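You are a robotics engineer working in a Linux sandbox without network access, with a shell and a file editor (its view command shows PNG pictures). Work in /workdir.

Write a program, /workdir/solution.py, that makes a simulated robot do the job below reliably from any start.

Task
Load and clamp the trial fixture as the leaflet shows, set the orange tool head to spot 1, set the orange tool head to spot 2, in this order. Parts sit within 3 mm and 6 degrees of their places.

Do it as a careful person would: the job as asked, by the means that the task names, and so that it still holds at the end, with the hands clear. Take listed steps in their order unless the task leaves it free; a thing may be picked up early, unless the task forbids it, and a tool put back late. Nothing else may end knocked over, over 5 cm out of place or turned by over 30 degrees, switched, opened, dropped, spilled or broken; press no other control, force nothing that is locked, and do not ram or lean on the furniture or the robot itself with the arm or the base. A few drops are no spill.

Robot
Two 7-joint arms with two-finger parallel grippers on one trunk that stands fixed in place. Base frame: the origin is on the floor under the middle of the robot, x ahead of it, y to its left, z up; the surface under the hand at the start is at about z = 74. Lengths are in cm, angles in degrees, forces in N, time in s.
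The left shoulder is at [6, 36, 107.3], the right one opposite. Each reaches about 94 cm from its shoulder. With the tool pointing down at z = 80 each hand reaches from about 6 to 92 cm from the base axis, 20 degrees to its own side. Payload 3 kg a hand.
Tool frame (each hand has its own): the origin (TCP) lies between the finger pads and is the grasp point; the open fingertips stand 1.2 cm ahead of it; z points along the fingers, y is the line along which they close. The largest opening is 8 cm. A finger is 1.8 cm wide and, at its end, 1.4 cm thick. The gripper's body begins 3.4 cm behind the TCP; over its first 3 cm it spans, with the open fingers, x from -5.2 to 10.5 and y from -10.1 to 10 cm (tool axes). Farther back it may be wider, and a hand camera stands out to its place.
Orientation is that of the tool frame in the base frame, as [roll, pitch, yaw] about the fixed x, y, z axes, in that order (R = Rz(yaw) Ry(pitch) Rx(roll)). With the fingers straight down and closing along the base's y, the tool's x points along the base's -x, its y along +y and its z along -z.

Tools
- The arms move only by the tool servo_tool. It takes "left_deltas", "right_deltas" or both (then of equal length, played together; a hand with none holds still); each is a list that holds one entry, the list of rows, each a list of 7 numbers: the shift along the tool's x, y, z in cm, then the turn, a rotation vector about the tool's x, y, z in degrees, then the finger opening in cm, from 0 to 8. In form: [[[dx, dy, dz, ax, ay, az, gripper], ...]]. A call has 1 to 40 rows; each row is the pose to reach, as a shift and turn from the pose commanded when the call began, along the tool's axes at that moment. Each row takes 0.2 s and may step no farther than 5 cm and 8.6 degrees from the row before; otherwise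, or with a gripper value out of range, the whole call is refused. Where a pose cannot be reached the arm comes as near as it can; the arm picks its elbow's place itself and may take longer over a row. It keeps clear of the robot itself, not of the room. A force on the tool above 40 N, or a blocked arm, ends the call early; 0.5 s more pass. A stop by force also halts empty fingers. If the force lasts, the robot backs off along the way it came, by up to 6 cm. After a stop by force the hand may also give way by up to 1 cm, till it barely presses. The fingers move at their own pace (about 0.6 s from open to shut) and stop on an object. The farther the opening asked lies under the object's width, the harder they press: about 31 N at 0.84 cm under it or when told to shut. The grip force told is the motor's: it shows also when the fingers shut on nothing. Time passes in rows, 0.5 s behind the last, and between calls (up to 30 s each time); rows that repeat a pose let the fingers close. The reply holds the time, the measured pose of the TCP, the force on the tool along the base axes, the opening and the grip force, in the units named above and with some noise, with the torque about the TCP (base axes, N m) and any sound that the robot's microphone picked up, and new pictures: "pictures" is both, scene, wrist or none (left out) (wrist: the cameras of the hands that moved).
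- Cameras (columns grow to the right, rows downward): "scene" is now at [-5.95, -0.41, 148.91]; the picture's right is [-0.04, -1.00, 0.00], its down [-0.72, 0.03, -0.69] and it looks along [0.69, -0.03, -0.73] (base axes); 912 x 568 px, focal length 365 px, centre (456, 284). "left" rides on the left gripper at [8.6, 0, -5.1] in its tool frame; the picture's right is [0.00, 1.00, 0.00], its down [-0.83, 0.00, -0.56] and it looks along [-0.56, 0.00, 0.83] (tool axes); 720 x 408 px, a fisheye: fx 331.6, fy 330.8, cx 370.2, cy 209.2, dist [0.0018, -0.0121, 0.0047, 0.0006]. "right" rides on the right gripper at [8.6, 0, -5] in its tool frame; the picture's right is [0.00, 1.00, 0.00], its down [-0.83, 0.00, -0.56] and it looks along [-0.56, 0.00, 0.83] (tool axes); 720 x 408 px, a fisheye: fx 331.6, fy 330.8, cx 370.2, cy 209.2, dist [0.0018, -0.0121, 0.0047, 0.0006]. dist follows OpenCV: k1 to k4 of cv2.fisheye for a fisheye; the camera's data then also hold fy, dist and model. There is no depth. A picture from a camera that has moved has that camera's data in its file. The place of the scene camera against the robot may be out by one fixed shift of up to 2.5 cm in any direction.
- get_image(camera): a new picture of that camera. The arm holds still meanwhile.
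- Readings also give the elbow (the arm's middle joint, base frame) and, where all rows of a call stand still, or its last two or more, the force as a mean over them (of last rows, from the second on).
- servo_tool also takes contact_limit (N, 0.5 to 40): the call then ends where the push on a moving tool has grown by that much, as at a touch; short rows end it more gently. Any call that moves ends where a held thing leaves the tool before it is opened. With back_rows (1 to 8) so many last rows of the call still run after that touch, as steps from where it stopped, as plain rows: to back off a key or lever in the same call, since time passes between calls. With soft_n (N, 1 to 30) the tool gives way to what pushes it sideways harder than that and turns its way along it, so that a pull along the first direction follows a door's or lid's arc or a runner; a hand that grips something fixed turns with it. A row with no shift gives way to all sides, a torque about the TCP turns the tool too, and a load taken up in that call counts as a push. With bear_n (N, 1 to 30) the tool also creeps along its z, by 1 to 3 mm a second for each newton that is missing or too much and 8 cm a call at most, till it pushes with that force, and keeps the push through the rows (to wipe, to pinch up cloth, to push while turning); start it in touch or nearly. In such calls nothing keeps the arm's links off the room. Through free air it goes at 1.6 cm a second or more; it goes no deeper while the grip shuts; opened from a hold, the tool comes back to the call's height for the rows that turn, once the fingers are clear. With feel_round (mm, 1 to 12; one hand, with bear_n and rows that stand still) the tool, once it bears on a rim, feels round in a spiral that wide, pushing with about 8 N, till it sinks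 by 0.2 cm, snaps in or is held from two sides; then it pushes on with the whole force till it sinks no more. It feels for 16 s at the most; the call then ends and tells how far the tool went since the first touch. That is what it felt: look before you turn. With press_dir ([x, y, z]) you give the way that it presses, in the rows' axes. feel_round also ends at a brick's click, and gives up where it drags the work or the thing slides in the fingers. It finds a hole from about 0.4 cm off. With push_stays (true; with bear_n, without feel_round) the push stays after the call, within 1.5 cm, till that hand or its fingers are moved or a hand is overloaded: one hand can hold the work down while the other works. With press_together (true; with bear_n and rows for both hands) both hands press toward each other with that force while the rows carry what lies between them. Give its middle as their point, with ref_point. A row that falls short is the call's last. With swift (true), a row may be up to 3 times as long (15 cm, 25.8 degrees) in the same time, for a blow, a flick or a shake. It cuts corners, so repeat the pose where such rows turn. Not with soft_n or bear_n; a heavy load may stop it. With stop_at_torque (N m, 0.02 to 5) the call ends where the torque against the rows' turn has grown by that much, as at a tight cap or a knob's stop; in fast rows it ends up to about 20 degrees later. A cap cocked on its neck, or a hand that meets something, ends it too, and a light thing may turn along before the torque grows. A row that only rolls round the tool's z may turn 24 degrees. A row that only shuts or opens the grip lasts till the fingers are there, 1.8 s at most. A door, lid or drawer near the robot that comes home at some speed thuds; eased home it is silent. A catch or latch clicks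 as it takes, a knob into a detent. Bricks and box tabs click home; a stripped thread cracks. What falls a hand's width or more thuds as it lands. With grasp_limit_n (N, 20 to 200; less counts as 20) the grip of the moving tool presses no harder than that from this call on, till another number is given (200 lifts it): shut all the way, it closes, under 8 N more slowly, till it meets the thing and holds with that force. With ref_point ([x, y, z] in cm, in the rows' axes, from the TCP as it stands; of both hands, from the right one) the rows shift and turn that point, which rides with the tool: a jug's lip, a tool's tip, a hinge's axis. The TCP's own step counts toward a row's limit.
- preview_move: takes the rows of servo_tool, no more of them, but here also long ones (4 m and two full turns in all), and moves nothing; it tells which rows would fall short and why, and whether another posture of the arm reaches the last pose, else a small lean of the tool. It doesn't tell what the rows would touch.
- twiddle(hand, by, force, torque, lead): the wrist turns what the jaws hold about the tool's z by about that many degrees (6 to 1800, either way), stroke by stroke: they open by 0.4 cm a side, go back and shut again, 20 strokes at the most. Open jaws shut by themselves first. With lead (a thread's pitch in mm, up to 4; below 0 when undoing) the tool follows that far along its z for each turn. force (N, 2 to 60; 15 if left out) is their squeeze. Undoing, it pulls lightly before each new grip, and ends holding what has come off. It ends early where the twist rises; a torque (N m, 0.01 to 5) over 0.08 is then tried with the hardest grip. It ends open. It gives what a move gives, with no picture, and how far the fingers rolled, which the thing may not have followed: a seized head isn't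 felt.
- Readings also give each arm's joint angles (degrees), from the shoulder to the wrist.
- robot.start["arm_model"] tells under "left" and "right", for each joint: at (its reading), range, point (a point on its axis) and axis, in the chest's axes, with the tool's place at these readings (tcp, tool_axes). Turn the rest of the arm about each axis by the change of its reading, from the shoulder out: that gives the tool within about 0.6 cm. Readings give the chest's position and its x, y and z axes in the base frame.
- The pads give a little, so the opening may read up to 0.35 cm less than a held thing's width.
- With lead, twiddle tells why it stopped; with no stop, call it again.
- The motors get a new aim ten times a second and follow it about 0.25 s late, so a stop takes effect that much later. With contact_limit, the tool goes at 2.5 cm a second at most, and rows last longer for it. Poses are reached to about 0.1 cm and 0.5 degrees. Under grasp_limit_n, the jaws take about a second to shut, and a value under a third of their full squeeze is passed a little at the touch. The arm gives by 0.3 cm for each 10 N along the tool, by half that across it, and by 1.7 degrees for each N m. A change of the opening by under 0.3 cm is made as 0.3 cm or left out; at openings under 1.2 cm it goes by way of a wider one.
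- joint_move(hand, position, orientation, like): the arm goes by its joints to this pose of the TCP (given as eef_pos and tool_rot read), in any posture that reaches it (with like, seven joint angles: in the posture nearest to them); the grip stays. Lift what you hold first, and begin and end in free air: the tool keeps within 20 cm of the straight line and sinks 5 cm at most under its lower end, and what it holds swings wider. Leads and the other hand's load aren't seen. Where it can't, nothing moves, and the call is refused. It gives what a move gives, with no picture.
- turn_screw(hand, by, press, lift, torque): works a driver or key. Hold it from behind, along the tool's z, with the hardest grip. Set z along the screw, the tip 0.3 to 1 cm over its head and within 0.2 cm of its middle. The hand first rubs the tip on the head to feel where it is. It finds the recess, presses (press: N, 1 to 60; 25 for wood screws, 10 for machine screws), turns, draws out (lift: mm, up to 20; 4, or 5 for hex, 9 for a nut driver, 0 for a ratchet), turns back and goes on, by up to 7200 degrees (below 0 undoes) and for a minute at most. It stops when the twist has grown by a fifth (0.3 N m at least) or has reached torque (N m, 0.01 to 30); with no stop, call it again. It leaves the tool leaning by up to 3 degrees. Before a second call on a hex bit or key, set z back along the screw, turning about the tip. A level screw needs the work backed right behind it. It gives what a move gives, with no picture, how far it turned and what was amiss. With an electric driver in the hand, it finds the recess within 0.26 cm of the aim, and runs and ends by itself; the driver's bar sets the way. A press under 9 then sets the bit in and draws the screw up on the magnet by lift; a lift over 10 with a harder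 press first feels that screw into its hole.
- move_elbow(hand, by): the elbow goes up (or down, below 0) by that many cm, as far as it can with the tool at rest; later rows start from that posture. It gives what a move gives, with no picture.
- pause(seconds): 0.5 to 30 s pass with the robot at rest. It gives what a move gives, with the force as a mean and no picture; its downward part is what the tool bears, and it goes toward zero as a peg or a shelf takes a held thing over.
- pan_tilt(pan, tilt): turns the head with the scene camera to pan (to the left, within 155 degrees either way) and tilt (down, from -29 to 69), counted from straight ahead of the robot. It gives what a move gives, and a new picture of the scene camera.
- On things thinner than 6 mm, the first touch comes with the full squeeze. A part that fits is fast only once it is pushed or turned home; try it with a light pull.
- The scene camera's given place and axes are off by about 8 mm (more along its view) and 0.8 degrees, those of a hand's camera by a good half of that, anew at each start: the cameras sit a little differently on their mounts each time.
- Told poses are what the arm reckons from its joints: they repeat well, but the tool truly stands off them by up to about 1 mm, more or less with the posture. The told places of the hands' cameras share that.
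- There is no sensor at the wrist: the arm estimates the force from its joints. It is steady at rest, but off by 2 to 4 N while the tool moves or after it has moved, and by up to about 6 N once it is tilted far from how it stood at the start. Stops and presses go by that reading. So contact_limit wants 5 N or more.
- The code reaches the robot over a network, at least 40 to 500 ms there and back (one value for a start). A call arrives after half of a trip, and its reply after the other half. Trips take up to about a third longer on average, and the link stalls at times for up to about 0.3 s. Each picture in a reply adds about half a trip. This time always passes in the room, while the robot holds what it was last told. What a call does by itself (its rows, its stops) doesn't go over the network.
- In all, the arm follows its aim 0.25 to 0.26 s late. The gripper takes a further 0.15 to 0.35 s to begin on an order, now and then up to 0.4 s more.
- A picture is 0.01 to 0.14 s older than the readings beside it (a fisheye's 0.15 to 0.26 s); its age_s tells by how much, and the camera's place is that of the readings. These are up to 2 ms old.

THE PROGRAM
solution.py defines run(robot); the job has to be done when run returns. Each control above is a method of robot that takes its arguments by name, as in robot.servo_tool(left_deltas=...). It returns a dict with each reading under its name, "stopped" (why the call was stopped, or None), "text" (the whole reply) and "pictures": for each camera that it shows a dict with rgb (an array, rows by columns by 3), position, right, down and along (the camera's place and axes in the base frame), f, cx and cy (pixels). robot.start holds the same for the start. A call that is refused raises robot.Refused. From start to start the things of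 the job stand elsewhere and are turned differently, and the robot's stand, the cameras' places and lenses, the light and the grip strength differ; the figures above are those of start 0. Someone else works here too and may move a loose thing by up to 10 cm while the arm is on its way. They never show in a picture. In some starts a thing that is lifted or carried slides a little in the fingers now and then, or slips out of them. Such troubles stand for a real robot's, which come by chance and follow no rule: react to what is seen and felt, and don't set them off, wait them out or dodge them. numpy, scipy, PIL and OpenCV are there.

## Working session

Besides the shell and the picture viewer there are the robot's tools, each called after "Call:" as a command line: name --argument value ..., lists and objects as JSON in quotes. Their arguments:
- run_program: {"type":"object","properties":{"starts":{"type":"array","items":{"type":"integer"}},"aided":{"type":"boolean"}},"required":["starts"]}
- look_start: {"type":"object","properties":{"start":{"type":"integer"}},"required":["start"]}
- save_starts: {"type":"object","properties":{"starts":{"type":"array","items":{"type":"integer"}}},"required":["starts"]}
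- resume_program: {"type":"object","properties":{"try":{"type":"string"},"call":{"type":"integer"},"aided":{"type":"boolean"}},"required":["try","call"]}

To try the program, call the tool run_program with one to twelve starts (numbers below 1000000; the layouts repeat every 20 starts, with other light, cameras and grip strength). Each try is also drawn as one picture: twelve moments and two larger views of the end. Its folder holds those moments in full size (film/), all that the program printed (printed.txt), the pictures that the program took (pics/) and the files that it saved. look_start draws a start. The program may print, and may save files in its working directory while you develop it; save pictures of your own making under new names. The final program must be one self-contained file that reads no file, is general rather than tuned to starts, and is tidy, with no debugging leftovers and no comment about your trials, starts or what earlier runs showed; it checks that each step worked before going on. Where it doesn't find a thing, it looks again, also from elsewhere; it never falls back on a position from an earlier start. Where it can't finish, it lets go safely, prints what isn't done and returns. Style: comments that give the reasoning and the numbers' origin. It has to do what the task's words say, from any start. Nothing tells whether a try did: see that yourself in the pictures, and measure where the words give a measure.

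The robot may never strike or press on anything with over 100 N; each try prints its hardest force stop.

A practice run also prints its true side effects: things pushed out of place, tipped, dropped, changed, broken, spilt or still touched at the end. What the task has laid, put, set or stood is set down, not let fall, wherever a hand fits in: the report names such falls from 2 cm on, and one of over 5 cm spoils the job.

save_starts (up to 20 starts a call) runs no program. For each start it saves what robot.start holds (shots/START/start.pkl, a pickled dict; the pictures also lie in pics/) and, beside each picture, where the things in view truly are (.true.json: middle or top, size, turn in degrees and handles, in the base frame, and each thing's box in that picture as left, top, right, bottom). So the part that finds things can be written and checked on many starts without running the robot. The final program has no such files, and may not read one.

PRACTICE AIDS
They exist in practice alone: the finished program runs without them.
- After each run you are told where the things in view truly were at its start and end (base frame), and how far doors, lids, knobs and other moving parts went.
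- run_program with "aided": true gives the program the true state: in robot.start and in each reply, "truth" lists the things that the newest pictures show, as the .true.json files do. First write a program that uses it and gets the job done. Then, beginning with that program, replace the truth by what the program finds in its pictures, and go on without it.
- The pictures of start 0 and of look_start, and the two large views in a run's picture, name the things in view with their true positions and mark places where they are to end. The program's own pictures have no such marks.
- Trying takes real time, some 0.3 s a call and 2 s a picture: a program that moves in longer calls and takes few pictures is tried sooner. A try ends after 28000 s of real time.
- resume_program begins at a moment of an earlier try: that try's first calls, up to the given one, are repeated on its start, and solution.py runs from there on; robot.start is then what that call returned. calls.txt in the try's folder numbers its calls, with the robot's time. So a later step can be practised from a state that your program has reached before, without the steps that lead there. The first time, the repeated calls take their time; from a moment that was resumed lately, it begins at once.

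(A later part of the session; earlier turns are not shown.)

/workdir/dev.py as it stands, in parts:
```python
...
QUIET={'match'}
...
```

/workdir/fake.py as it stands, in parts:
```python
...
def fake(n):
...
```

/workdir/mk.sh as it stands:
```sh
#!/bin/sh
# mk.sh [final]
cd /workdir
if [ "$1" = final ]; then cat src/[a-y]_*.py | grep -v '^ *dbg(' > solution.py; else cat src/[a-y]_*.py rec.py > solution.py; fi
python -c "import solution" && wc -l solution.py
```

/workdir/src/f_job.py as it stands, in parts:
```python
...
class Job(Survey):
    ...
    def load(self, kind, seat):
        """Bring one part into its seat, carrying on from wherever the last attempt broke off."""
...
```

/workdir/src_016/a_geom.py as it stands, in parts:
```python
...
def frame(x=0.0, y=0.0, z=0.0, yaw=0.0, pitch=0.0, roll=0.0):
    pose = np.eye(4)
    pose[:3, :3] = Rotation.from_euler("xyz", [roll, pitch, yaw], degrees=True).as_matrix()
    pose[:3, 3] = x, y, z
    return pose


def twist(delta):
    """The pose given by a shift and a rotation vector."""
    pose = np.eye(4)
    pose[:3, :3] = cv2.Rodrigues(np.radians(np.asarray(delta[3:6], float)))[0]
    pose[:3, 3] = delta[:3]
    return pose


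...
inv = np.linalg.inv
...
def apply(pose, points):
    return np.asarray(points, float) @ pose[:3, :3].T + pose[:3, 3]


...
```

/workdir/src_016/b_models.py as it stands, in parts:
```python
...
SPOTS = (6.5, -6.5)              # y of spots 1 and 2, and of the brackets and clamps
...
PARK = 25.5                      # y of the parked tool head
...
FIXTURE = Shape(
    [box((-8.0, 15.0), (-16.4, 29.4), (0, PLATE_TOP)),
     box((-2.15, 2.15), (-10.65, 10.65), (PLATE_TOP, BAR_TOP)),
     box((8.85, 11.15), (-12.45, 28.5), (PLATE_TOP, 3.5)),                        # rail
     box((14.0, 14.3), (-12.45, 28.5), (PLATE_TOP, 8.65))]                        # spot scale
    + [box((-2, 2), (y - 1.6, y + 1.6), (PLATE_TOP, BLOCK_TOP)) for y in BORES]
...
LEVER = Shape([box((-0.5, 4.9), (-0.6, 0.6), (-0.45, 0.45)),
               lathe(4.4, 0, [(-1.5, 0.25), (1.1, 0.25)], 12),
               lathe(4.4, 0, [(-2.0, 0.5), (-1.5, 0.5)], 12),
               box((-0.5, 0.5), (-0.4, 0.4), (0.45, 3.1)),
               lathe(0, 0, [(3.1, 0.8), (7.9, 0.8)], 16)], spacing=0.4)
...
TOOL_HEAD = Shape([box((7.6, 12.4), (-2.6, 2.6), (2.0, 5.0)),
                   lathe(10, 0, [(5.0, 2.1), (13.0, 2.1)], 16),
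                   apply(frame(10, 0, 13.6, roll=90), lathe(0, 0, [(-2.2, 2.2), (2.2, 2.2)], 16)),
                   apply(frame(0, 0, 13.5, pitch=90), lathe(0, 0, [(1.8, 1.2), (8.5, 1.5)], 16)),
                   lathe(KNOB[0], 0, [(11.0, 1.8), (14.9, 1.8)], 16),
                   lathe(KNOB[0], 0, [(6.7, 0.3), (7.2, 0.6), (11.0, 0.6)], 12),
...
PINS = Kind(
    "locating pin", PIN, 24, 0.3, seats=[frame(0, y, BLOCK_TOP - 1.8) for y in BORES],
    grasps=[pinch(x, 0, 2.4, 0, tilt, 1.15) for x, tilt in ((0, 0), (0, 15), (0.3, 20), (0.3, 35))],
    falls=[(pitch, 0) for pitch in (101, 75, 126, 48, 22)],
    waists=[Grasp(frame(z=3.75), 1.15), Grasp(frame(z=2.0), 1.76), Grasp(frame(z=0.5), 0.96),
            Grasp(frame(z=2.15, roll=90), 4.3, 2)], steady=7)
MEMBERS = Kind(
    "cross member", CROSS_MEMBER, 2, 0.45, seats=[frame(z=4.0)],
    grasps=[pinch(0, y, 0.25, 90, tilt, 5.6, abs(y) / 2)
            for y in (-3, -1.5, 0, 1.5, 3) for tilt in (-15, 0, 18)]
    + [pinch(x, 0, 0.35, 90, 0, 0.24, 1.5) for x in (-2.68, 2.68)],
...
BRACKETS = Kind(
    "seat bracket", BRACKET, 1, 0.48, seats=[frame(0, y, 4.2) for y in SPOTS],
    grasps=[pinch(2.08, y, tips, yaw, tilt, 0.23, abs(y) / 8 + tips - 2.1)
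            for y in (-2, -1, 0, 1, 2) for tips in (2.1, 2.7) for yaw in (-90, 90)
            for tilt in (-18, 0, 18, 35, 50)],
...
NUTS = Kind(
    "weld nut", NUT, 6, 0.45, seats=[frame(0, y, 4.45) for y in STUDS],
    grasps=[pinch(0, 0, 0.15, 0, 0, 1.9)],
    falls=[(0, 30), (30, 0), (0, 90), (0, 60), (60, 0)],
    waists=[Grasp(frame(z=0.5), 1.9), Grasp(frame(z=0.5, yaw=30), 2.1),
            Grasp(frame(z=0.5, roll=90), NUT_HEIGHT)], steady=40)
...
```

```bash
cd /workdir && cat src/e_cell.py
```

```text
# --------------------------------------------------------------------------- getting about

UP = np.array([0.0, 0.0, 1.0])

# A hand round a part, and the direction from which it comes and in which it leaves.
Stance = collections.namedtuple("Stance", "cost pose opening way", defaults=[UP])


def backed(pose, way, distance):
    """A pose on the way out of a stance: lifted just clear, and then this far along `way`."""
    return frame(*way * distance) @ raised(pose, 1.1)


def elbow_room(pose, opening, things, way=UP):
    """The room, up to 1.6, round a hand on the last 8 cm of its way to a pose.

    The fingers are known better than the palm. They are checked from a little higher up, as
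    their tips are meant to come close to what the part rests on.
    """
    path = [backed(pose, way, distance) for distance in (0, 3.5, 7, 1.7)]
    return min(clearance(PALM_SKIN, [pose, *path[:3]], things, 1.6).min(),
               clearance(finger_points(opening), [raised(pose, 0.7), *path], things, 1.2).min()
               + 0.4)


def straddle(part, pose, width, things):
    """The stance, at most 0.8 above a pose, in which the fingers go deepest round a part."""
    poses = [raised(pose, height) for height in np.arange(0, 0.81, 0.05)]
    if clearance(PALM_SKIN, poses[::16], things, 0.6).max() < 0.5:
        return None
    for opening in np.minimum(8, width + np.arange(0.6, 4, 0.3)):
        tips = finger_points(opening)
        play = clearance(tips, [raised(pose, height) for height in (0.4, 1.2, 3)], [part], floor=0)
        if play.min() > (0.18 if opening == 8 else 0.27):
            break
    else:
        return None
    free = clearance(tips, poses, things, 0.2) > 0.07
    pose = poses[free.argmax()]
    for way in (UP, -pose[:3, 2]) if free.any() else ():  # the second reaches under an overhang
        room = elbow_room(pose, opening, [part, *things], way)
        drawn = [backed(part.pose, way, distance) for distance in (0, 2, 4, 7)]
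        if room > 0.5 and (way is UP or clearance(part.kind.skin, drawn, things).min() > 0):
            cost = 3 * (1.6 - room) ** 2 + free.argmax() / 10 + (way is not UP)
            return Stance(cost, pose, opening, way)
    return None


def footing(kind, hold):
    """The tool pose, over a place on the bench, that stands a held part up there, or None."""
    points = np.vstack([apply(hold, kind.shape.corners), finger_points(0)])
    poses = [resting(tool(0, 0, 0, 0, tilt), points) for tilt in range(-40, 71)]
    best = min((pose for pose in poses if apply(pose, PALM.corners)[:, 2].min() > 0.35),
               key=lambda pose: lean_of(pose @ hold))
    return best if lean_of(best @ hold) < kind.steady else None


class Bench:
    """What is known of the things on the bench, and how the hands get about among them."""

    def __init__(self, robot):
        self.robot = robot
        self.hands = [Hand(robot, "left"), Hand(robot, "right")]
        self.origin = None                              # the fixture's pose
        self.clamps = dict.fromkeys(SPOTS, CLAMP_OPEN)  # each lever's angle
        self.head = PARK                                # y of the tool head
        self.loose, self.loaded = [], []                # things on the bench and in the fixture

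    def lever(self, y, angle):
        return self.origin @ frame(CLAMP_PIVOT[0], y, CLAMP_PIVOT[1], pitch=-angle)

    def things(self, *but):
        """All known things, but for the given things and shapes."""
        things = self.loose + self.loaded
        if self.origin is not None:
            things += [Thing(FIXTURE, self.origin),
                       Thing(TOOL_HEAD, self.origin @ frame(y=self.head)),
                       *(Thing(LEVER, self.lever(*clamp)) for clamp in self.clamps.items())]
        return [thing for thing in things if thing not in but and thing.shape not in but]

    def gets_to(self, hand, pose):
        """Whether an arm reaches a pose and can rise from it, with its forearm clear of things."""
        if not hand.reaches(pose, raised(pose, 10)):
            return False
        # The forearm ends in a drum of 5 cm radius that stands out 8 cm inwards along joint 6.
        pivots, axes, _ = hand.links(hand.posture(pose))
        drum = pivots[5] - hand.side * np.outer((0, 4, 8), axes[5])
        return clearance(drum, [np.eye(4)], self.things(), 7)[0] > 6.2

    def way_up(self, hand, pose):
        """The pose at or beside this one from which the hand and its load can rise straight up."""
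        points, things = hand.points(), self.things()
        best, least = pose, np.inf
        for aside in (0, 1, 2.5, 4, 6):
            for bearing in range(0, 360, 45) if aside else [0]:
                if least > 0.15 * aside:
                    foot = frame(*apply(frame(yaw=bearing), [aside, 0, 0])) @ pose
                    across = np.linspace(pose, foot, int(2 * aside) + 1)
                    room = clearance(points, [raised(foot, height) for height in
                                              np.arange(1, 12, 1.3)], things, 1.3)
                    cost = 0.15 * aside + ((1.3 - room) ** 2).sum() + 10 * (room < 0.3).sum()
                    if cost < least and (not aside or clearance(points, across, things).min() > 0.2):
                        best, least = foot, cost
        return best

    def travel(self, hand, goal):
        """Go up, across and down, no higher than need be: a part that slips then falls least."""
        if goal is not hand.home:
            self.park(*(other for other in self.hands if other is not hand))
        points, things = hand.points(), self.things()
        start, end = self.way_up(hand, hand.pose), self.way_up(hand, goal)
        for height in np.arange(TABLE_Z, 125, 1.5):
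            a, b = (raised(pose, max(0, height - pose[2, 3])) for pose in (start, end))
            # Loose parts, at most 4.3 high, may have been moved to anywhere on the way.
            if min(apply(pose, points)[:, 2].min() for pose in (a, b)) > TABLE_Z + 5.5:
                corners, path = hand.bend(a, b)
                if clearance(points, path, things).min() > 1.8:
                    break
        hand.move(start, *corners, end, goal, step=3.5 if hand.part else 4.5)

    def park(self, *hands):
        for hand in hands:
            if gap(hand.pose, hand.home)[0] > 2:
                self.travel(hand, hand.home)
            if abs(hand.angles[2]) > 10:  # the elbow drifts outwards and never comes back by itself
                hand.read(self.robot.joint_move(
                    hand=hand.name, position=hand.reply[hand.name + "_eef_pos"],
                    orientation=hand.reply[hand.name + "_tool_rot"],
                    like=hand.posture(hand.home).tolist()))

    def approach(self, hand, goal, opening):
        """Travel with the empty hand, by way of its home if the elbow has to be set right."""
        if abs(hand.angles[2]) > 28:
            self.park(hand)
        if opening > hand.opening + 0.5 and clearance(
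                finger_points(opening), [hand.pose], self.things())[0] < 2:
            hand.move(raised(hand.pose, 6))
        hand.opening = opening
        self.travel(hand, goal)

    def stances(self, part, pose, grasps, skews=(0,)):
        """The hands' best ways to hold a part that is at a pose: {(hand, grasp): stance}.

        Fingers that close askew turn the part square to them, which needs room for the part.
        """
        things, result = self.things(part), {}
        for grasp in grasps:
            options = []
            for turn, skew in itertools.product(part.kind.turns, skews):
                stance = pose @ turn @ grasp.pose
                stance[:3, :3] = (frame(yaw=skew) @ stance)[:3, :3]
                if stance[2, 2] > -0.4:
                    continue
                room = elbow_room(stance, grasp.opening(skew), things)
                squared = raised(stance @ inv(grasp.pose), 0.7)
                if room > 0.6 and (not skew or clearance(part.kind.skin, [squared], things)[0] > 0.4):
                    options.append(Stance(3 * (1.6 - room) ** 2 + abs(skew) / 15 + grasp.cost,
                                          stance, grasp.opening(skew)))
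            for hand in self.hands:
                ranked = [o._replace(cost=o.cost + hand.strain(o.pose)) for o in options]
                for option in sorted(ranked, key=lambda option: option.cost):
                    if self.gets_to(hand, option.pose):
                        result[hand, grasp] = option
                        break
        return result

    def pinches(self, part, turns):
        """The same for a part that has fallen, with grasps made up for the way it lies.

        The hand may be turned off a waist's line by `turns`, and rolled otherwise than that line:
        the closing fingers bring the part round.
        """
        things, result = self.things(part), {}
        shifts = (0, -0.6, 0.6) if part.kind is NUTS else (0,)  # its flats are narrower than a pad
        for waist in part.kind.waists:
            lines = np.array([part.pose @ turn @ waist.pose @ frame(yaw=half)
                              for turn in part.kind.turns for half in (0, 180)])
            lines = lines[norm((lines - lines[0])[:, :3, 3], axis=1) < 0.01]
            slopes = abs(lines[:, 2, 1])
            level = lines[slopes < min(0.75, slopes.min() + (0.001 if part.kind.round else 0.4))]
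            yaws = {round(yaw_of(line) + turn) % 360 for line in level for turn in turns}
            for yaw, roll in itertools.product(sorted(yaws), range(-30, 31, 10)):
                axes = frame(*lines[0, :3, 3], yaw, 0, roll)
                line = lines[(lines[:, :3, 1] @ axes[:3, 1]).argmax()]
                swing = np.cross(axes[:3, :3].T @ line[:3, 1], [0, 1, 0])
                skew = np.degrees(np.arcsin(min(1, norm(swing))))
                if skew > min(50, 90 / waist.width, 200 / max(part.kind.size) + abs(roll) + 10):
                    continue
                squared = (axes @ twist([0, 0, 0, *swing * skew / (norm(swing) + 1e-9)])
                           @ inv(axes) @ part.pose)
                for tilt, shift in itertools.product((-30, -15, 0, 20, 40, 60), shifts):
                    pose = axes @ tool(shift, 0, 0.3, 0, tilt)
                    stance = straddle(part, pose, waist.width, things)
                    if stance is None:
                        continue
                    grasp = Grasp(inv(squared) @ stance.pose, waist.width)
                    cost = (stance.cost + waist.cost + abs(shift) + skew / 10
                            + (abs(tilt) + abs(roll)) / 40)
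                    for hand in self.hands:
                        if self.gets_to(hand, stance.pose):
                            result[hand, grasp] = stance._replace(cost=cost + hand.strain(stance.pose))
        return result

    def drags(self, part):
        """For each direction, the longest way to draw a small part along under the fingertips.

        Each is given as the hand, its pose on the part, and the shift.
        """
        things, tips = self.things(part), finger_points(0)
        points = np.vstack([PALM_SKIN, tips])
        top = frame(*part.middle[:2], apply(part.pose, part.shape.corners)[:, 2].max())
        stances = []
        for roll, tilt, yaw in itertools.product((0, -20, 20), (0, -20, 20, 40), range(0, 360, 30)):
            pose = frame(yaw=yaw, roll=roll) @ tool(0, 0, 0, 0, tilt)
            heights = apply(pose, tips)[:, 2]
            pose = top @ resting(pose, tips[heights < heights.min() + 0.2])
            if elbow_room(pose, 0, things) > 0.5:
                stances += [(hand, pose) for hand in self.hands if self.gets_to(hand, pose)][:1]
        for bearing in range(0, 360, 30) if stances else ():
            shifts = [frame(*apply(frame(yaw=bearing), [d, 0, 0])) for d in np.arange(0.7, 9, 0.7)]

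            def steps(points, pose, margin, shifts=shifts):
                path = [shift @ raised(pose, 0.2) for shift in shifts]
                return np.argmin([*(clearance(points, path, things, 0.6) > margin), False])

            free = steps(part.kind.skin, part.pose, -0.05)
            if free > 2:
                lengths = [min(free, steps(points, pose, 0.4)) for _, pose in stances]
                if max(lengths) > 2:
                    yield *stances[np.argmax(lengths)], shifts[max(lengths) - 1]


# ---------------------------------------------------------------------------------- looking

LEVEL = [1, 1, 0.02, 0.01, 0.01, 10]     # the freedom of a thing that stands on a known surface
FALLEN = [1, 1, 0.5, 10, 10, 10]         # of one that lies anyhow
SEATED = [0.03, 0.03, 0.1, 0.3, 0.3, 5]  # and of one in its seat

BENCH_MIDDLE = (0, -12, 0)  # in the fixture's frame; the search reaches 72 cm to all sides

# Each hand's pictures of the fixture and of its half of the bench (mirrored for the right hand):
# x and y of the point looked at, the camera's distance, and the tool's yaw and tilt.
SURVEY = [(0, 4, 40, 0, 5), (2, 0, 24, 30, 10), (0, 0, 24, -50, 28), (0, 4, 24, -90, 0),
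          (-12, 12, 31, -40, 30), (8, 38, 31, -50, 25), (-7, 40, 31, 0, 15)]


class Survey(Bench):
    """Finds the things on the bench."""

    def __init__(self, robot):
        super().__init__(robot)
        self.overview = []                         # pictures of the whole bench as it was at first
        self.turn = -25                            # how the last search's views were turned
        self.lost = collections.defaultdict(list)  # for each kind, the poses where one went missing

    def look(self, hand, target, distance, yaw, tilt):
        """A picture of a point, from as near to the given view as the hand can safely get."""
        pose = tool(*target, yaw, tilt) @ frame(*-apply(hand.eye, [0, 0, distance]))
        points = np.vstack([PALM_SKIN, finger_points(8)])
        for _ in range(40):
            if clearance(points, [pose], self.things())[0] < 2.9:
                pose = raised(pose, 2)
            elif not hand.reaches(pose):
                pose = frame(*0.06 * (tool(55, 30 * hand.side, 100) - pose)[:3, 3]) @ pose
            else:
                break
        self.approach(hand, pose, 8.0)
        return hand.view()

    def look_around(self, target, distance, turn=0):
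        """Pictures of a point by the nearer hand, from one side after the other."""
        hand = min(self.hands, key=lambda hand: abs(hand.polar(frame(*target))[0] - 50))
        bearing = hand.polar(frame(*target))[1]
        for yaw, tilt in ((20, 20), (-70, 10), (-140, 10)):
            yield self.look(hand, target, distance, bearing + (yaw + turn) * hand.side, tilt)

    def spot_fixture(self):
        """Place the fixture to a few cm by its maroon plate in the scene camera."""
        picture = self.robot.start["pictures"]["scene"]
        for pan in (None, 0, 35, -35):
            if pan is not None:
                self.park(*self.hands)
                picture = self.robot.pan_tilt(pan=pan, tilt=48)["pictures"]["scene"]
            views = [View(picture, camera_pose(picture))]
            centre = np.array([60, 0, TABLE_Z + PLATE_TOP])
            for plate in patches(views, [], MAROON, FIXTURE.high - FIXTURE.low, centre, 60, 1):
                yaw = (yaw_of(plate) + 90) % 180 - 90  # its clamps face the robot
                starts = [frame(*plate[:2, 3], TABLE_Z, yaw + turn) @ frame(*-FIXTURE.middle[:2])
                          for turn in range(-9, 10, 3)]
                pose = refine(FIXTURE, scan(FIXTURE, starts, views, [], 7, 0.7), views, LEVEL)
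                if agreement(FIXTURE, pose, views) > 0.25:
                    self.origin = pose
                    return
        raise Failed("the fixture is not to be seen")

    def calibrate(self, hand, views):
        """Find the fixture's pose and how the camera really sits on the hand."""
        things = self.things(FIXTURE)
        tools = [view.pose @ inv(hand.eye) for view in views]

        def model(x):
            return (self.origin @ twist([*x[:3], 0, 0, x[3]]),
                    [pose @ twist(x[4:]) @ hand.eye for pose in tools])

        def adjust(spread, reaches):
            x = fit(FIXTURE, views, model, spread, things, reaches)
            self.origin, hand.eye = model(x)[0], twist(x[4:]) @ hand.eye

        # The fixture tells how the camera is turned. Where it sits is told better by the hand's
        # own pads, since that is free of the millimetre by which the arm misjudges its pose.
        adjust([1, 1, 0.05, 1] + [0.6] * 6, (8, 8, 5, 3, 2, 1.2))
        shift = fit(PADS, views, lambda x: (np.eye(4), [frame(*x) @ hand.eye] * len(views)),
                    [0.2] * 3, reaches=(5, 3, 2, 1.2, 1))
        hand.eye = frame(*shift) @ hand.eye
        adjust([0.2] * 4 + [0.001] * 3 + [0.05] * 3, (3, 2, 1.2))
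        for view, pose in zip(views, tools):
            view.pose = pose @ hand.eye
        dbg('calib', hand.name, untwist(self.origin), untwist(hand.eye), shift, agreement(FIXTURE, self.origin, views, things))
        if agreement(FIXTURE, self.origin, views, things) < 0.45:
            raise Failed(f"the {hand.name} camera does not make out the fixture")

    def levels(self, point):
        """The heights of the surfaces within 3 cm of a point that a part could lie on."""
        heights = [TABLE_Z]
        for thing in self.things():
            local = apply(inv(thing.pose), point)
            for corners in thing.shape.solids:
                low, high = corners.min(0), corners.max(0)
                top = apply(thing.pose, corners)[:, 2].max()
                if ((local > low - 3)[:2].all() and (local < high + 3)[:2].all()
                        and (high - low)[:2].prod() > 8 and top < TABLE_Z + 5
                        and all(abs(top - height) > 0.35 for height in heights)):
                    heights.append(top)
        return heights

    def tiles(self, views, centre, radius):
        """Places 6 cm apart, on each surface that is there. A wide search keeps to the wood."""
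        wood, grid = plan_view(views, self.things(), WOOD, np.r_[centre[:2], TABLE_Z], radius, 6)
        wanted = (cv2.dilate(wood, np.ones((3, 3), np.uint8)) > -0.5) | (radius < 20)
        return [frame(*point[:2], height) for point in grid[wanted]
                if any(20 < hand.polar(frame(*point))[0] < 90 for hand in self.hands)
                for height in self.levels(point)]

    def leads(self, kind, views, centre, radius):
        """Batches of leads to upright things, the likeliest first. A lead is a list of poses."""
        if kind is LEAFLETS:  # it matters only where it stands close behind the fixture
            yield [[self.origin @ frame(x, y, 0, yaw) for x in (22, 28, 34)
                    for yaw in range(-20, 21, 4)] for y in range(-18, 13, 6)]
            return
        if kind is NUTS:
            yield [[board.pose @ frame(x, y, RIB_TOP, yaw) for yaw in range(0, 60, 12)]
                   for board in self.loose if board.kind is BOARDS for x in (-6, 0) for y in (-3, 3)]
        if not kind.small:  # it shows as a grey patch
            height = TABLE_Z + kind.shape.solids[0][:, 2].max()
            leads = [[frame(*patch[:2, 3], TABLE_Z, yaw_of(patch) + half + k * kind.yaw_step)
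                      for half in range(0, 360 // len(kind.turns), 180) for k in range(-3, 4)]
                     for patch in patches(views, self.things(), GREY, kind.size,
                                          np.r_[centre[:2], height], radius + max(kind.size), 48)]
            for first in range(0, len(leads), 8):  # the floor beside the bench is grey too
                yield leads[first:first + 8]
        if kind.small or (kind is BRACKETS and radius < 20):  # else it takes too long
            yaws = [0] if kind.round else np.arange(0, 360 / len(kind.turns), kind.yaw_step)
            yield [[tile @ frame(yaw=yaw) for yaw in yaws]
                   for tile in self.tiles(views, centre, radius)]

    def fallen_leads(self, kind, views, lost, radius):
        """The same for a part that may have tumbled from the pose where it was lost."""
        spin = 40 if kind is MEMBERS else 180  # the long cross member hardly turns as it falls
        yaws = yaw_of(lost) + np.arange(-spin, spin, kind.yaw_step)
        tiles = self.tiles(views, lost[:3, 3], radius)
        for pitch, roll in kind.falls if radius < 20 else kind.falls[:1]:
            rests = [resting(frame(0, 0, 0, yaw, pitch, roll), kind.shape.corners) for yaw in yaws]
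            yield [[tile @ rest for rest in rests] for tile in tiles]

    def missing(self, kind):
        return max(1, len(kind.seats)) - sum(t.kind is kind for t in self.loose + self.loaded)

    def forget(self, part):
        self.loose = [other for other in self.loose if other is not part]
        self.lost[part.kind].insert(0, part.pose)

    def match(self, kind, starts, views, things, span, spread):
        """A thing of this kind fitted within `span` of the start poses: its agreement and pose."""
        shape, fallen, spread = kind.shape, spread is FALLEN, np.array(spread, float)
        start = scan(shape, starts, views, things, span, span / 12)
        if kind.round:
            spread[5] = 0.001
        if fallen:
            if kind.small:  # its height is better known from what it rests on than it is seen
                spread[2] = 0.005
            place, cameras = start @ inv(resting(start, shape.corners)), [v.pose for v in views]

            def model(x):
                turned = resting(start @ twist([0, 0, 0, *x[3:]]), shape.corners)
                return frame(*x[:3]) @ place @ turned, cameras

            pose = model(fit(shape, views, model, spread, things, (4, 3, 3, 2, 2, 1.2, 1)))[0]
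        else:
            pose = refine(shape, start, views, spread, things)
        dbg('match', kind.name, untwist(pose), agreement(shape, pose, views, things, kind is MEMBERS), len(views), span)
        # The cross member's long edges fit as well on any rail, or when it is shifted lengthwise.
        return agreement(shape, pose, views, things, crosswise=kind is MEMBERS), pose

    def confirm(self, part, views, span):
        """Measure a part anew, or forget it if it is gone. Returns whether it is still there."""
        spread = LEVEL if lean_of(part.pose) < 0.5 else FALLEN
        score, pose = self.match(part.kind, [part.pose], views, self.things(part), span, spread)
        if score > part.kind.proof:
            part.pose = pose
        else:
            self.forget(part)
        return score > part.kind.proof

    def follow(self, kind, starts, views, spread):
        """Follow up a lead. Returns the agreement and the pose, if there is anything to it."""
        shape, things = kind.shape, self.things()
        shown = best_views(views, shape, starts[len(starts) // 2], things, 3)
        if len(views) <= 3:
            shown = views
        pose = scan(shape, starts, shown, things, 3.3, 0.275)
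        if agreement(shape, pose, shown, things) < 0.1:
            return None
        shown = best_views(views, shape, pose, things, 4)
        if len(shown) < (2 if kind.small else 1):  # in one picture any screw looks like a pin
            return None
        score, pose = self.match(kind, [pose], shown, things, 1, spread)
        if spread is FALLEN:  # edges that were there before it fell are not its own
            before = best_views(self.overview, shape, pose, things, 3)
            score -= max(0, agreement(shape, pose, before, things) - 0.05)
        # A real part rests on something and reaches into nothing.
        rests = not kind.seats or abs(clearance(kind.skin, [pose], things)[0]) < 0.3
        return (score, pose) if rests and score > 0.6 * kind.proof else None

    def candidates(self, kind, batches, views, spread):
        """New parts that the leads seem to show, with their agreement, while any is missing."""
        seen = []
        for leads in batches if self.missing(kind) else ():
            found = filter(None, [self.follow(kind, starts, views, spread) for starts in leads])
            for score, pose in sorted(found, key=lambda find: -find[0]):
                part = Part(kind, pose)
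                others = self.loose + self.loaded + [other for best, other in seen if best > score]
                if all(norm(part.middle - other.middle) > min(kind.size[:2]) * 0.9
                       for other in others if other.kind is kind):
                    seen.append((score, part))
                    dbg('found', kind.name, part.middle, yaw_of(pose), lean_of(pose), score)
                    yield score, part
                    if not self.missing(kind):
                        return

    def collect(self, kind, batches, views, spread):
        for score, part in self.candidates(kind, batches, views, spread):
            if score > kind.proof:
                self.loose.append(part)

    def take_stock(self, views, centre, radius):
        """Forget what the pictures show to be gone, and search them for all that is missing."""
        for part in list(self.loose):
            shown = best_views(views, part.shape, part.pose, self.things(part), 3)
            if shown and part.kind is not LEAFLETS and norm(part.middle - centre) < radius + 10:
                self.confirm(part, shown, 0.6)
        for kind in (LEAFLETS, BOARDS, MEMBERS, BRACKETS, NUTS, PINS):  # large things hide small
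            self.collect(kind, self.leads(kind, views, centre, radius), views, LEVEL)

    def survey(self, turn=0):
        """Look over the whole bench with both hands; `turn` gives other points of view."""
        overview = []
        for hand in self.hands:
            views = []
            for x, y, distance, yaw, tilt in SURVEY:
                views.append(self.look(hand, apply(self.origin, [x, y * hand.side, 0]), distance,
                                       (yaw + turn) * hand.side, tilt))
                if len(views) == 1 and not self.overview:
                    # The scene camera's error is undone before the hand goes down.
                    starts = [self.origin @ frame(yaw=yaw) for yaw in (-3, -1.5, 0, 1.5, 3)]
                    self.origin = refine(FIXTURE, scan(FIXTURE, starts, views, [], 7, 0.4), views,
                                         LEVEL, reaches=(8, 5, 3, 2))
            if not self.overview:
                self.calibrate(hand, views)
            overview += views
        self.take_stock(overview, apply(self.origin, BENCH_MIDDLE), 72)
        return overview

    def examine(self, kind, candidates):
        """Look closely at the likeliest candidates, and try each way that a part can lie there."""
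        ranked = []
        for score, part in candidates:
            ranked.append((score, frame(*part.middle, yaw_of(part.pose))))
            if score > kind.proof + 0.05:
                break
        for _, place in sorted(ranked, key=lambda find: -find[0])[:3]:
            if not self.missing(kind):
                break
            views = list(self.look_around(place[:3, 3], 15 + max(kind.size) / 3, self.turn))
            upright = self.candidates(kind, self.leads(kind, views, place[:3, 3], 0), views, LEVEL)
            falls = sum(self.fallen_leads(kind, views, place, 0), [])
            stands, lies = (next(finds, (0, None))
                            for finds in (upright, self.candidates(kind, [falls], views, FALLEN)))
            score, part = lies if lies[0] > stands[0] + 0.05 else stands  # freedom alone gains a bit
            if score > kind.proof:
                self.loose.append(part)

    def search(self, kind):
        """Look for parts near where they were lost, from several sides, and then everywhere."""
        self.turn = {0: 50, 50: -25, -25: 0}[self.turn]  # so that no search repeats the last one
        for lost in self.lost[kind][:self.missing(kind)]:
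            centre, views = np.r_[lost[:2, 3], TABLE_Z + 1], []
            for view in self.look_around(centre, 27, self.turn):
                views.append(view)
                if len(views) > 1:
                    self.take_stock(views, centre, 12)
                if len(views) > 2:
                    leads = self.fallen_leads(kind, views, lost, 6 if kind is MEMBERS else 12)
                    self.examine(kind, self.candidates(kind, leads, views, FALLEN))
                if not self.missing(kind):
                    return
        views, middle = self.survey(self.turn - 35), self.origin @ frame(*BENCH_MIDDLE)
        leads = self.leads(kind, views, middle[:3, 3], 72)
        self.examine(kind, self.candidates(kind, leads, views, LEVEL))
        if kind is PINS:  # only they roll far and then lie otherwise than upright
            leads = self.fallen_leads(kind, views, middle, 72)
            self.examine(kind, self.candidates(kind, leads, views, FALLEN))
```

```bash
cd /workdir && sed -n 125,200p src/b_models.py; cat t39.py; cat drop.py; cat exp3.py; cat ev.sh; cat fk.sh
```

```text
def pinch(x, y, tips, yaw, tilt, width, cost=0.0):
    """The grasp whose fingertips come down to the height `tips`. Upright ones are preferred."""
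    lean = np.radians(abs(tilt))
    return Grasp(tool(x, y, tips + 1.2 * np.cos(lean) + 0.9 * np.sin(lean), yaw, tilt), width,
                 cost + lean * (1 if tilt > 0 else 3))


class Kind:
    """A kind of thing that lies loose on the bench.

    symmetry: how many turns about the vertical are alike (24 stands for round)
    proof: the agreement from which a match counts, midway between real ones and look-alikes
    seats: where such parts belong, in the fixture's frame
    grasps: the ways to hold one that stands upright
    falls: the pitch and roll in which one may come to lie after a slip, the likeliest first
    waists: where a fallen one can be pinched, closing along the y axis of each
    steady: the lean from which one safely drops back onto its foot
    """

    def __init__(self, name, shape, symmetry, proof, seats=(), grasps=(), falls=(), waists=(),
                 steady=25):
        self.name, self.shape, self.proof = name, shape, proof
        self.turns = [frame(yaw=360 * k / symmetry) for k in range(symmetry)]
        self.round = symmetry == 24
        self.seats, self.grasps = seats, grasps
        self.falls, self.waists, self.steady = falls, waists, steady
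        self.size = shape.high - shape.low
        self.small = max(self.size) < 5
        self.yaw_step = min(12, 70 / max(self.size))  # a turn that shifts its ends by 6 mm
        self.skin = shape.skin(0.6) if seats else None


class Part(Thing):
    def __init__(self, kind, pose):
        super().__init__(kind.shape, pose)
        self.kind = kind


# A pin is held just above its collar, the cross member across its middle (or, where there is no
# room for that, by one wall), a bracket by its upright and a nut by two flats. Tilted and
# off-centre grasps keep the wide palm off the clamps.
# A fallen pin lies on its collar and its tip, and one that leans by 12 degrees topples.
PINS = Kind(
    "locating pin", PIN, 24, 0.3, seats=[frame(0, y, BLOCK_TOP - 1.8) for y in BORES],
    grasps=[pinch(x, 0, 2.4, 0, tilt, 1.15) for x, tilt in ((0, 0), (0, 15), (0.3, 20), (0.3, 35))],
    falls=[(pitch, 0) for pitch in (101, 75, 126, 48, 22)],
    waists=[Grasp(frame(z=3.75), 1.15), Grasp(frame(z=2.0), 1.76), Grasp(frame(z=0.5), 0.96),
            Grasp(frame(z=2.15, roll=90), 4.3, 2)], steady=7)
MEMBERS = Kind(
    "cross member", CROSS_MEMBER, 2, 0.45, seats=[frame(z=4.0)],
    grasps=[pinch(0, y, 0.25, 90, tilt, 5.6, abs(y) / 2)
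            for y in (-3, -1.5, 0, 1.5, 3) for tilt in (-15, 0, 18)]
    + [pinch(x, 0, 0.35, 90, 0, 0.24, 1.5) for x in (-2.68, 2.68)],
    falls=[(0, 0), (0, 5), (0, -5), (24, 0), (-24, 0), (0, 10), (0, -10), (10, 0), (-10, 0),
           (180, 0), (160, 0), (-160, 0)],
    waists=[Grasp(frame(x, y, 1.1, 90), width) for y in (-2, 0, 2)
            for x, width in ((0, 5.6), (-2.68, 0.24), (2.68, 0.24))])
BRACKETS = Kind(
    "seat bracket", BRACKET, 1, 0.48, seats=[frame(0, y, 4.2) for y in SPOTS],
    grasps=[pinch(2.08, y, tips, yaw, tilt, 0.23, abs(y) / 8 + tips - 2.1)
            for y in (-2, -1, 0, 1, 2) for tips in (2.1, 2.7) for yaw in (-90, 90)
            for tilt in (-18, 0, 18, 35, 50)],
    falls=[(24, 0), (-24, 0), (0, 18), (0, -18), (90, 0), (55, 0), (-140, 0), (0, 40), (0, -40)],
    waists=[Grasp(frame(2.08, y, 3.0, 90), 0.23) for y in (-2, 0, 2)]
    + [Grasp(frame(-1.2, 0, 0.12, roll=90), 0.25), Grasp(frame(1.5, 0, 0.6), 7.6)], steady=50)
NUTS = Kind(
    "weld nut", NUT, 6, 0.45, seats=[frame(0, y, 4.45) for y in STUDS],
    grasps=[pinch(0, 0, 0.15, 0, 0, 1.9)],
    falls=[(0, 30), (30, 0), (0, 90), (0, 60), (60, 0)],
    waists=[Grasp(frame(z=0.5), 1.9), Grasp(frame(z=0.5, yaw=30), 2.1),
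            Grasp(frame(z=0.5, roll=90), NUT_HEIGHT)], steady=40)
BOARDS = Kind("parts board", BOARD, 1, 0.42)
LEAFLETS = Kind("leaflet", LEAFLET, 1, 0.3)
from fake import *
r,job=fake(11); job.loose=[p for p in job.loose if p.kind is BOARDS]
job.loaded=[Part(k,job.origin@s) for k in (PINS,MEMBERS,BRACKETS) for s in k.seats]
rng=np.random.default_rng(1)
for x in map(float,sys.argv[1:]):
    row=''; t0=time.time()
    for y in (-17,-14,-12,-10,-8,-6.5,-4,-2,0):
        P=[job.origin@frame(x,y,z,rng.uniform(0,60)) for z in (4.45,4.2,3.5,1.6,0)]
        P=[p for p in P if abs(clearance(NUTS.skin,[p],job.things())[0])<.03]
        if not P: row+='.'; continue
        p=Part(NUTS,P[0]); O=job.options(p,{},[(0,),(-16,16)])
        if O: row+='o' if min(o[0] for o in O)<108 else 'w'; continue
        D=list(job.drags(p))
        row+='X' if not D else 'D' if any(job.options(Part(NUTS,d[2]@p.pose),{},[(0,)]) for d in D) else 'd'
    print(f'{x:6.1f}',row,round(time.time()-t0),flush=True)


# ---- practice only: let go of a carried part at a random row, to test the recovery
import random as _random
class _Drop:
    def __init__(s, rec, chance):
        s._r = rec; s.start = rec.start; s.Refused = rec.Refused; s.chance = chance; s.count = {}
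        s.rng = _random.Random(str(rec.start['left_eef_pos']) + str(int(np.asarray(rec.start['pictures']['left']['rgb']).sum())))
    def __getattr__(s, name): return getattr(s._r, name)
    def servo_tool(s, **kw):
        h = 'left' if 'left_deltas' in kw else 'right'; rows = kw[h + '_deltas'][0]
        hand = s.job.hands[h == 'right']
        if len(kw) == 1 and len(rows) > 9 and hand.holds() and hand.opening == 0 and max(norm(r[:3]) for r in rows) > 7 and s.rng.random() < s.chance(hand.part.kind, s.count.get(hand.part.kind, 0)):
            s.count[hand.part.kind] = s.count.get(hand.part.kind, 0) + 1
            k = s.rng.randrange(1, min(22, len(rows) - 1)); w = min(8, hand.width + 2)
            rows = rows[:k] + [r[:6] + [w] for r in (rows + rows[-1:] * 4)[k:k + 4]]
            s._r.servo_tool(**{h + '_deltas': [rows]})
            r = dict(s._r.servo_tool(**{h + '_deltas': [[[0] * 7] * 3]})); r['stopped'] = 'TEST DROP'
            _p('  . DROP', hand.part.kind.name, k)
            return r
        return s._r.servo_tool(**kw)
_init = Job.__init__
def _init2(s, robot): robot.job = s; _init(s, robot)
Job.__init__ = _init2
def run(robot):
    global _log
    _log = open('log.txt', 'w')
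    _run(_Drop(_Rec(robot), lambda kind, n: (n < {PINS: 1, MEMBERS: 1, BRACKETS: 1, NUTS: 2}[kind]) * (0.25 if kind is MEMBERS else 0.6)))
#!/bin/sh
# ev.sh run from to : terse events
awk "/$2/{f=1} /$3/{if(f)exit} f" /workdir/runs/$1/log.txt | grep -v 'match\|pictures=\|\. aim\|found.* 0\.[12][0-9]*$' | awk '/^   #/{w=$0; sub(/.* w /,"",w); w+=0; if($0!~/stopped|thud|feel/ && !(w<lw-0.4 && $0!~/ w 0.0 / && z==substr($0,index($0,"["),5))){lw=w; z=substr($0,index($0,"["),5); next} lw=w} {print}' | sed 's/ j \[[^]]*\]//; s/, /,/g; s/  */ /g; s/contact_limit=6//; s/; the commanded pose is now the measured one//; s/the force on the tool changed by as much.*/TOUCH/; s/stopped in row/row/; s/ ([a-z]* hand)://; s/locating //; s/weld //; s/seat bracket/bracket/g; s/(the readings.*//; s/hold same \[[^]]*\]/hold/' | cut -c1-140
#!/bin/sh
cd /workdir; export OMP_NUM_THREADS=1; cp fake.out fake.old 2>/dev/null; python fake.py 0 1 2 3 4 5 6 7 8 9 > o1 2>&1 & python fake.py 10 11 12 13 14 15 16 17 18 19 > o2 2>&1; wait; cat o1 o2 > fake.out; grep -A12 Traceback fake.out | tail -5; grep '^[0-9]' fake.out | awk '{printf "%s %s %s %s%s; ", $1,$3,$6, gsub(/ASIDE/,""), ($0~/FAIL|UNREACH|Error/?" BAD":"")}'
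```

```bash
cd /workdir && ./mk.sh && export OMP_NUM_THREADS=1 && (time timeout 550 python t39.py -12 -7 -4 0 4 7.7 12.6 > o1 2>&1) & cd /workdir && sleep 8 && export OMP_NUM_THREADS=1 && (time timeout 550 python t39.py -9.5 -5.2 -1.3 1 5.5 10 > o2 2>&1); wait; cat /workdir/o1 /workdir/o2
```

```text
1765 solution.py
 -12.0 oooooXDDX 48
  -7.0 o.oo..ooo 23
  -4.0 ooXXXXXXX 75
   0.0 o....Xooo 14
   4.0 ooooooooo 42
   7.7 oooooDooo 46
  12.6 ooXXXXoXX 54
  -9.5 oDDDXXXXX 71
  -5.2 o.DX..XXX 51
  -1.3 oo.doX.DD 58
   1.0 oo.....Do 25
   5.5 o.ooooooo 28
  10.0 ooooooooo 11
real	4m4.657s
user	4m3.131s
sys	0m0.332s

real	5m2.743s
user	4m59.081s
sys	0m1.379s
```

```bash
cd /workdir && cat fake.py | head -120; cat rec.py
```

```text
from dev import *
import dev
class Fake:
    class Refused(Exception): pass
    def __init__(s,n):
        s.start=pickle.load(open(f'/workdir/shots/{n}/start.pkl','rb')); s.r=dict(s.start); s.calls=s.rows=s.pics=0; s.worst=(9,); s.unreach=0
    def servo_tool(s,**kw):
        h='left' if 'left_deltas' in kw else 'right'; rows=np.array(kw[h+'_deltas'][0]); T=toolpose(s.r,h)
        P=[T@twist(r) for r in rows]; assert len(P)<=40
        for a,b in zip([T]+P,P): g=gap(a,b); assert g[0]<=5 and g[1]<=8.6,g
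        hand=[x for x in s.job.hands if x.name==h][0]
        if gap(T,P[-1])[0]>7:
            c=clearance(hand.points(),P[2:],s.job.things()); 
            if c.min()<s.worst[0]: s.worst=(round(float(c.min()),2),s.calls,int(c.argmin()),len(P),hand.part and hand.part.kind.name)
            bad=[p for p in P[::3] if hand.posture(p) is None]
            if bad: s.unreach+=1; s.job.note('UNREACH',h,*bad[0][:3,3].round(),round(yaw_of(bad[0])))
        s.calls+=1; s.rows+=len(P); s.pics+='pictures' in kw
        r=s.r=dict(s.r); r[h+'_eef_pos']=P[-1][:3,3].tolist(); r[h+'_tool_rot']=Rotation.from_matrix(P[-1][:3,:3]).as_euler('xyz',degrees=True).tolist()
        r[h+'_grip_width']=rows[-1][6] or s.w; r['stopped']=None; r[h+'_joint angles']=[0]*7
        return r
class FJ(Job):
    def note(s,*a): s.notes.append(' '.join(map(str,a)))
    def match(s,kind,starts,*a): return 1,starts[0]
    def measure_hold(s,hand): hand.view(); hand.part.pose=hand.pose@hand.hold
    def check_seat(s,kind,seat,views): s.loaded.append(Part(kind,s.origin@seat)); return True
    def fixture_in(s,*a): return s.origin
    def pick(s,part,hand,g,st):
        stance=st.pose
        sk=min(gap(part.pose@t@g.pose,stance)[1] for t in part.kind.turns)
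        s.robot.w=g.width; s.note('|',part.kind.name.split()[1][:3],hand.name[0],round(yaw_of(stance)),*([] if part.kind is NUTS else [f't{np.degrees(np.arcsin(stance[2,0])):.0f}']),*([f'({g.pose[0,3]:g},{g.pose[1,3]:g},s{sk:.0f},c{st.cost:.1f})'] if not part.kind.small else [])); super().pick(part,hand,g,st)
    def insert(s,hand,seat,stance): s.note('>',round(yaw_of(stance))); super().insert(hand,seat,stance)
    def set_aside(s,hand,goal=None): p=hand.part; super().set_aside(hand,goal); s.note('ASIDE',*apply(inv(s.origin),p.pose[:3,3])[:2].round())
    def take_hold(s,hand,pose,w): s.robot.w=w; s.note('|',hand.name[0]); super().take_hold(hand,pose,w)
def fake(n):
    r=Fake(n); job=r.job=FJ(r); job.notes=[]; t=truth(n); job.origin=t['F']
    K={'bracket':BRACKETS,'nut':NUTS,'cross':MEMBERS,'board':BOARDS,'pin':PINS}
    job.loose=[Part(K[k],p) for k in K for p in t[k]]
    def pv(views,things,colour,centre,half,step):
        line=np.arange(-half,half+step/2,step); grid=np.stack(np.meshgrid(line,line,[0],indexing='ij'),-1)[:,:,0]+centre
        l=apply(inv(job.origin),grid); return ((l[...,0]>-21.7)&(l[...,0]<22)&(abs(l[...,1])<55))*2.-1,grid
    dev.plan_view=pv
    return r,job
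Hand.view=lambda h:h.servo([h.pose],pictures='wrist')
if __name__=='__main__':
  QUIET.update(['choose','aim','left','seat','aside'])
  for n in map(int,sys.argv[1:]):
    r,job=fake(n); t0=time.time()
    try:
        for kind in (PINS,MEMBERS,BRACKETS,NUTS):
            for seat in kind.seats: job.load(kind,seat)
    except Failed as e: job.note('FAILED',e)
    print(n,f'{time.time()-t0:.0f}s c{r.calls} r{r.rows} p{r.pics}',r.worst,*job.notes,flush=True)


# ---- development recorder
import pickle as _pickle, traceback as _tb
np.set_printoptions(precision=2, suppress=True, linewidth=170)
_run = run
import builtins as _b
_log = None
def _p(*a): _b.print(*a, file=_log); _log.flush()
def print(*a): _p(*a); _b.print(*a)
def dbg(*a): _p('  .', *[round(float(x), 2) if isinstance(x, (float, np.floating)) else x for x in a])
class _Rec:
    def __init__(s, robot):
        s._r = robot; s.start = robot.start; s.Refused = robot.Refused; s.n = 0
        s.f = open('rec.pkl', 'wb'); s._put('start', {}, robot.start)
    def _put(s, name, kw, r):
        if isinstance(r, dict):
            r = dict(r); r['pictures'] = {k: {**p, 'rgb': cv2.imencode('.png', np.asarray(p['rgb']))[1]} for k, p in (r.get('pictures') or {}).items()}
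        _pickle.dump((name, kw, r), s.f); s.f.flush()
    def __getattr__(s, name):
        fn = getattr(s._r, name)
        def call(**kw):
            s.n += 1
            try: r = fn(**kw)
            except s.Refused as e:
                s._put(name, kw, str(e)); _p('   #', s.n, name, 'REFUSED', e); raise
            s._put(name, kw, r)
            h = 'left' if 'left_deltas' in kw else 'right' if 'right_deltas' in kw else kw.get('hand')
            if h and h + '_eef_pos' in r:
                _p('   #', s.n, r.get('time'), h[0], r[h + '_eef_pos'], r[h + '_tool_rot'], 'w', r[h + '_grip_width'], 'f', r[h + '_contact_force'], 'j', [round(a) for a in r[h + '_joint angles']],
                      *[f'{k}={v}' for k, v in kw.items() if k in ('pictures', 'contact_limit', 'feel_round', 'bear_n')], r.get('stopped') or '', r.get('heard') or '')
            else: _p('   #', s.n, name, kw)
            return r
        return call
def run(robot):
    global _log
    _log = open('log.txt', 'w')
    _run(_Rec(robot))
```

```bash
cd /workdir && cat > t40.py <<'E'
from fake import *
QUIET.update(['choose','aim','left','seat','aside'])
import pickle
out={}
for n in map(int,sys.argv[2:]):
    r,job=fake(n); tr=[]
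    orig=r.servo_tool
    def st(**kw):
        h='left' if 'left_deltas' in kw else 'right'; hand=job.hands[h=='right']
        if hand.part:
            T=hand.pose
            P=[inv(job.origin)@T@twist(x)@hand.hold for x in kw[h+'_deltas'][0]]
            tr.append((hand.part.kind.name,np.array([p[:3,3] for p in P])))
        return orig(**kw)
    r.servo_tool=st
    for kind in (PINS,MEMBERS,BRACKETS,NUTS):
        for seat in kind.seats: job.load(kind,seat)
    out[n]=tr
pickle.dump(out,open(sys.argv[1],'wb'))
E
export OMP_NUM_THREADS=1; python t40.py p1.pkl 0 1 2 3 4 5 6 7 8 9 > o1 2>&1 & python t40.py p2.pkl 10 11 12 13 14 15 16 17 18 19 > o2 2>&1; wait; cat o1 o2 | tail
cat > t41.py <<'E'
from dev import *
out={**pickle.load(open('p1.pkl','rb')),**pickle.load(open('p2.pkl','rb'))}
ims=[]
for name in ('locating pin','cross member','seat bracket','weld nut'):
    im=np.full((420,770,3),255,np.uint8)
    px=lambda p:np.c_[385-7*p[:,1],190-7*p[:,0]].round().astype(np.int32)
    for sh,pose in [(FIXTURE,np.eye(4)),(TOOL_HEAD,frame(y=PARK))]+[(LEVER,frame(-5.9,y,6.6,pitch=-85)) for y in SPOTS]:
        for c in sh.solids: cv2.polylines(im,[cv2.convexHull(px(apply(pose,c)))],True,(0,0,0))
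    for n,tr in out.items():
        for k,P in tr:
            if k==name:
                cv2.polylines(im,[px(P)],False,(0,0,255)); 
    ims.append(im)
cv2.imwrite('pics/a.png',np.vstack([np.hstack(ims[:2]),np.hstack(ims[2:])]))
E
python t41.py
```

```text
(no output)
```

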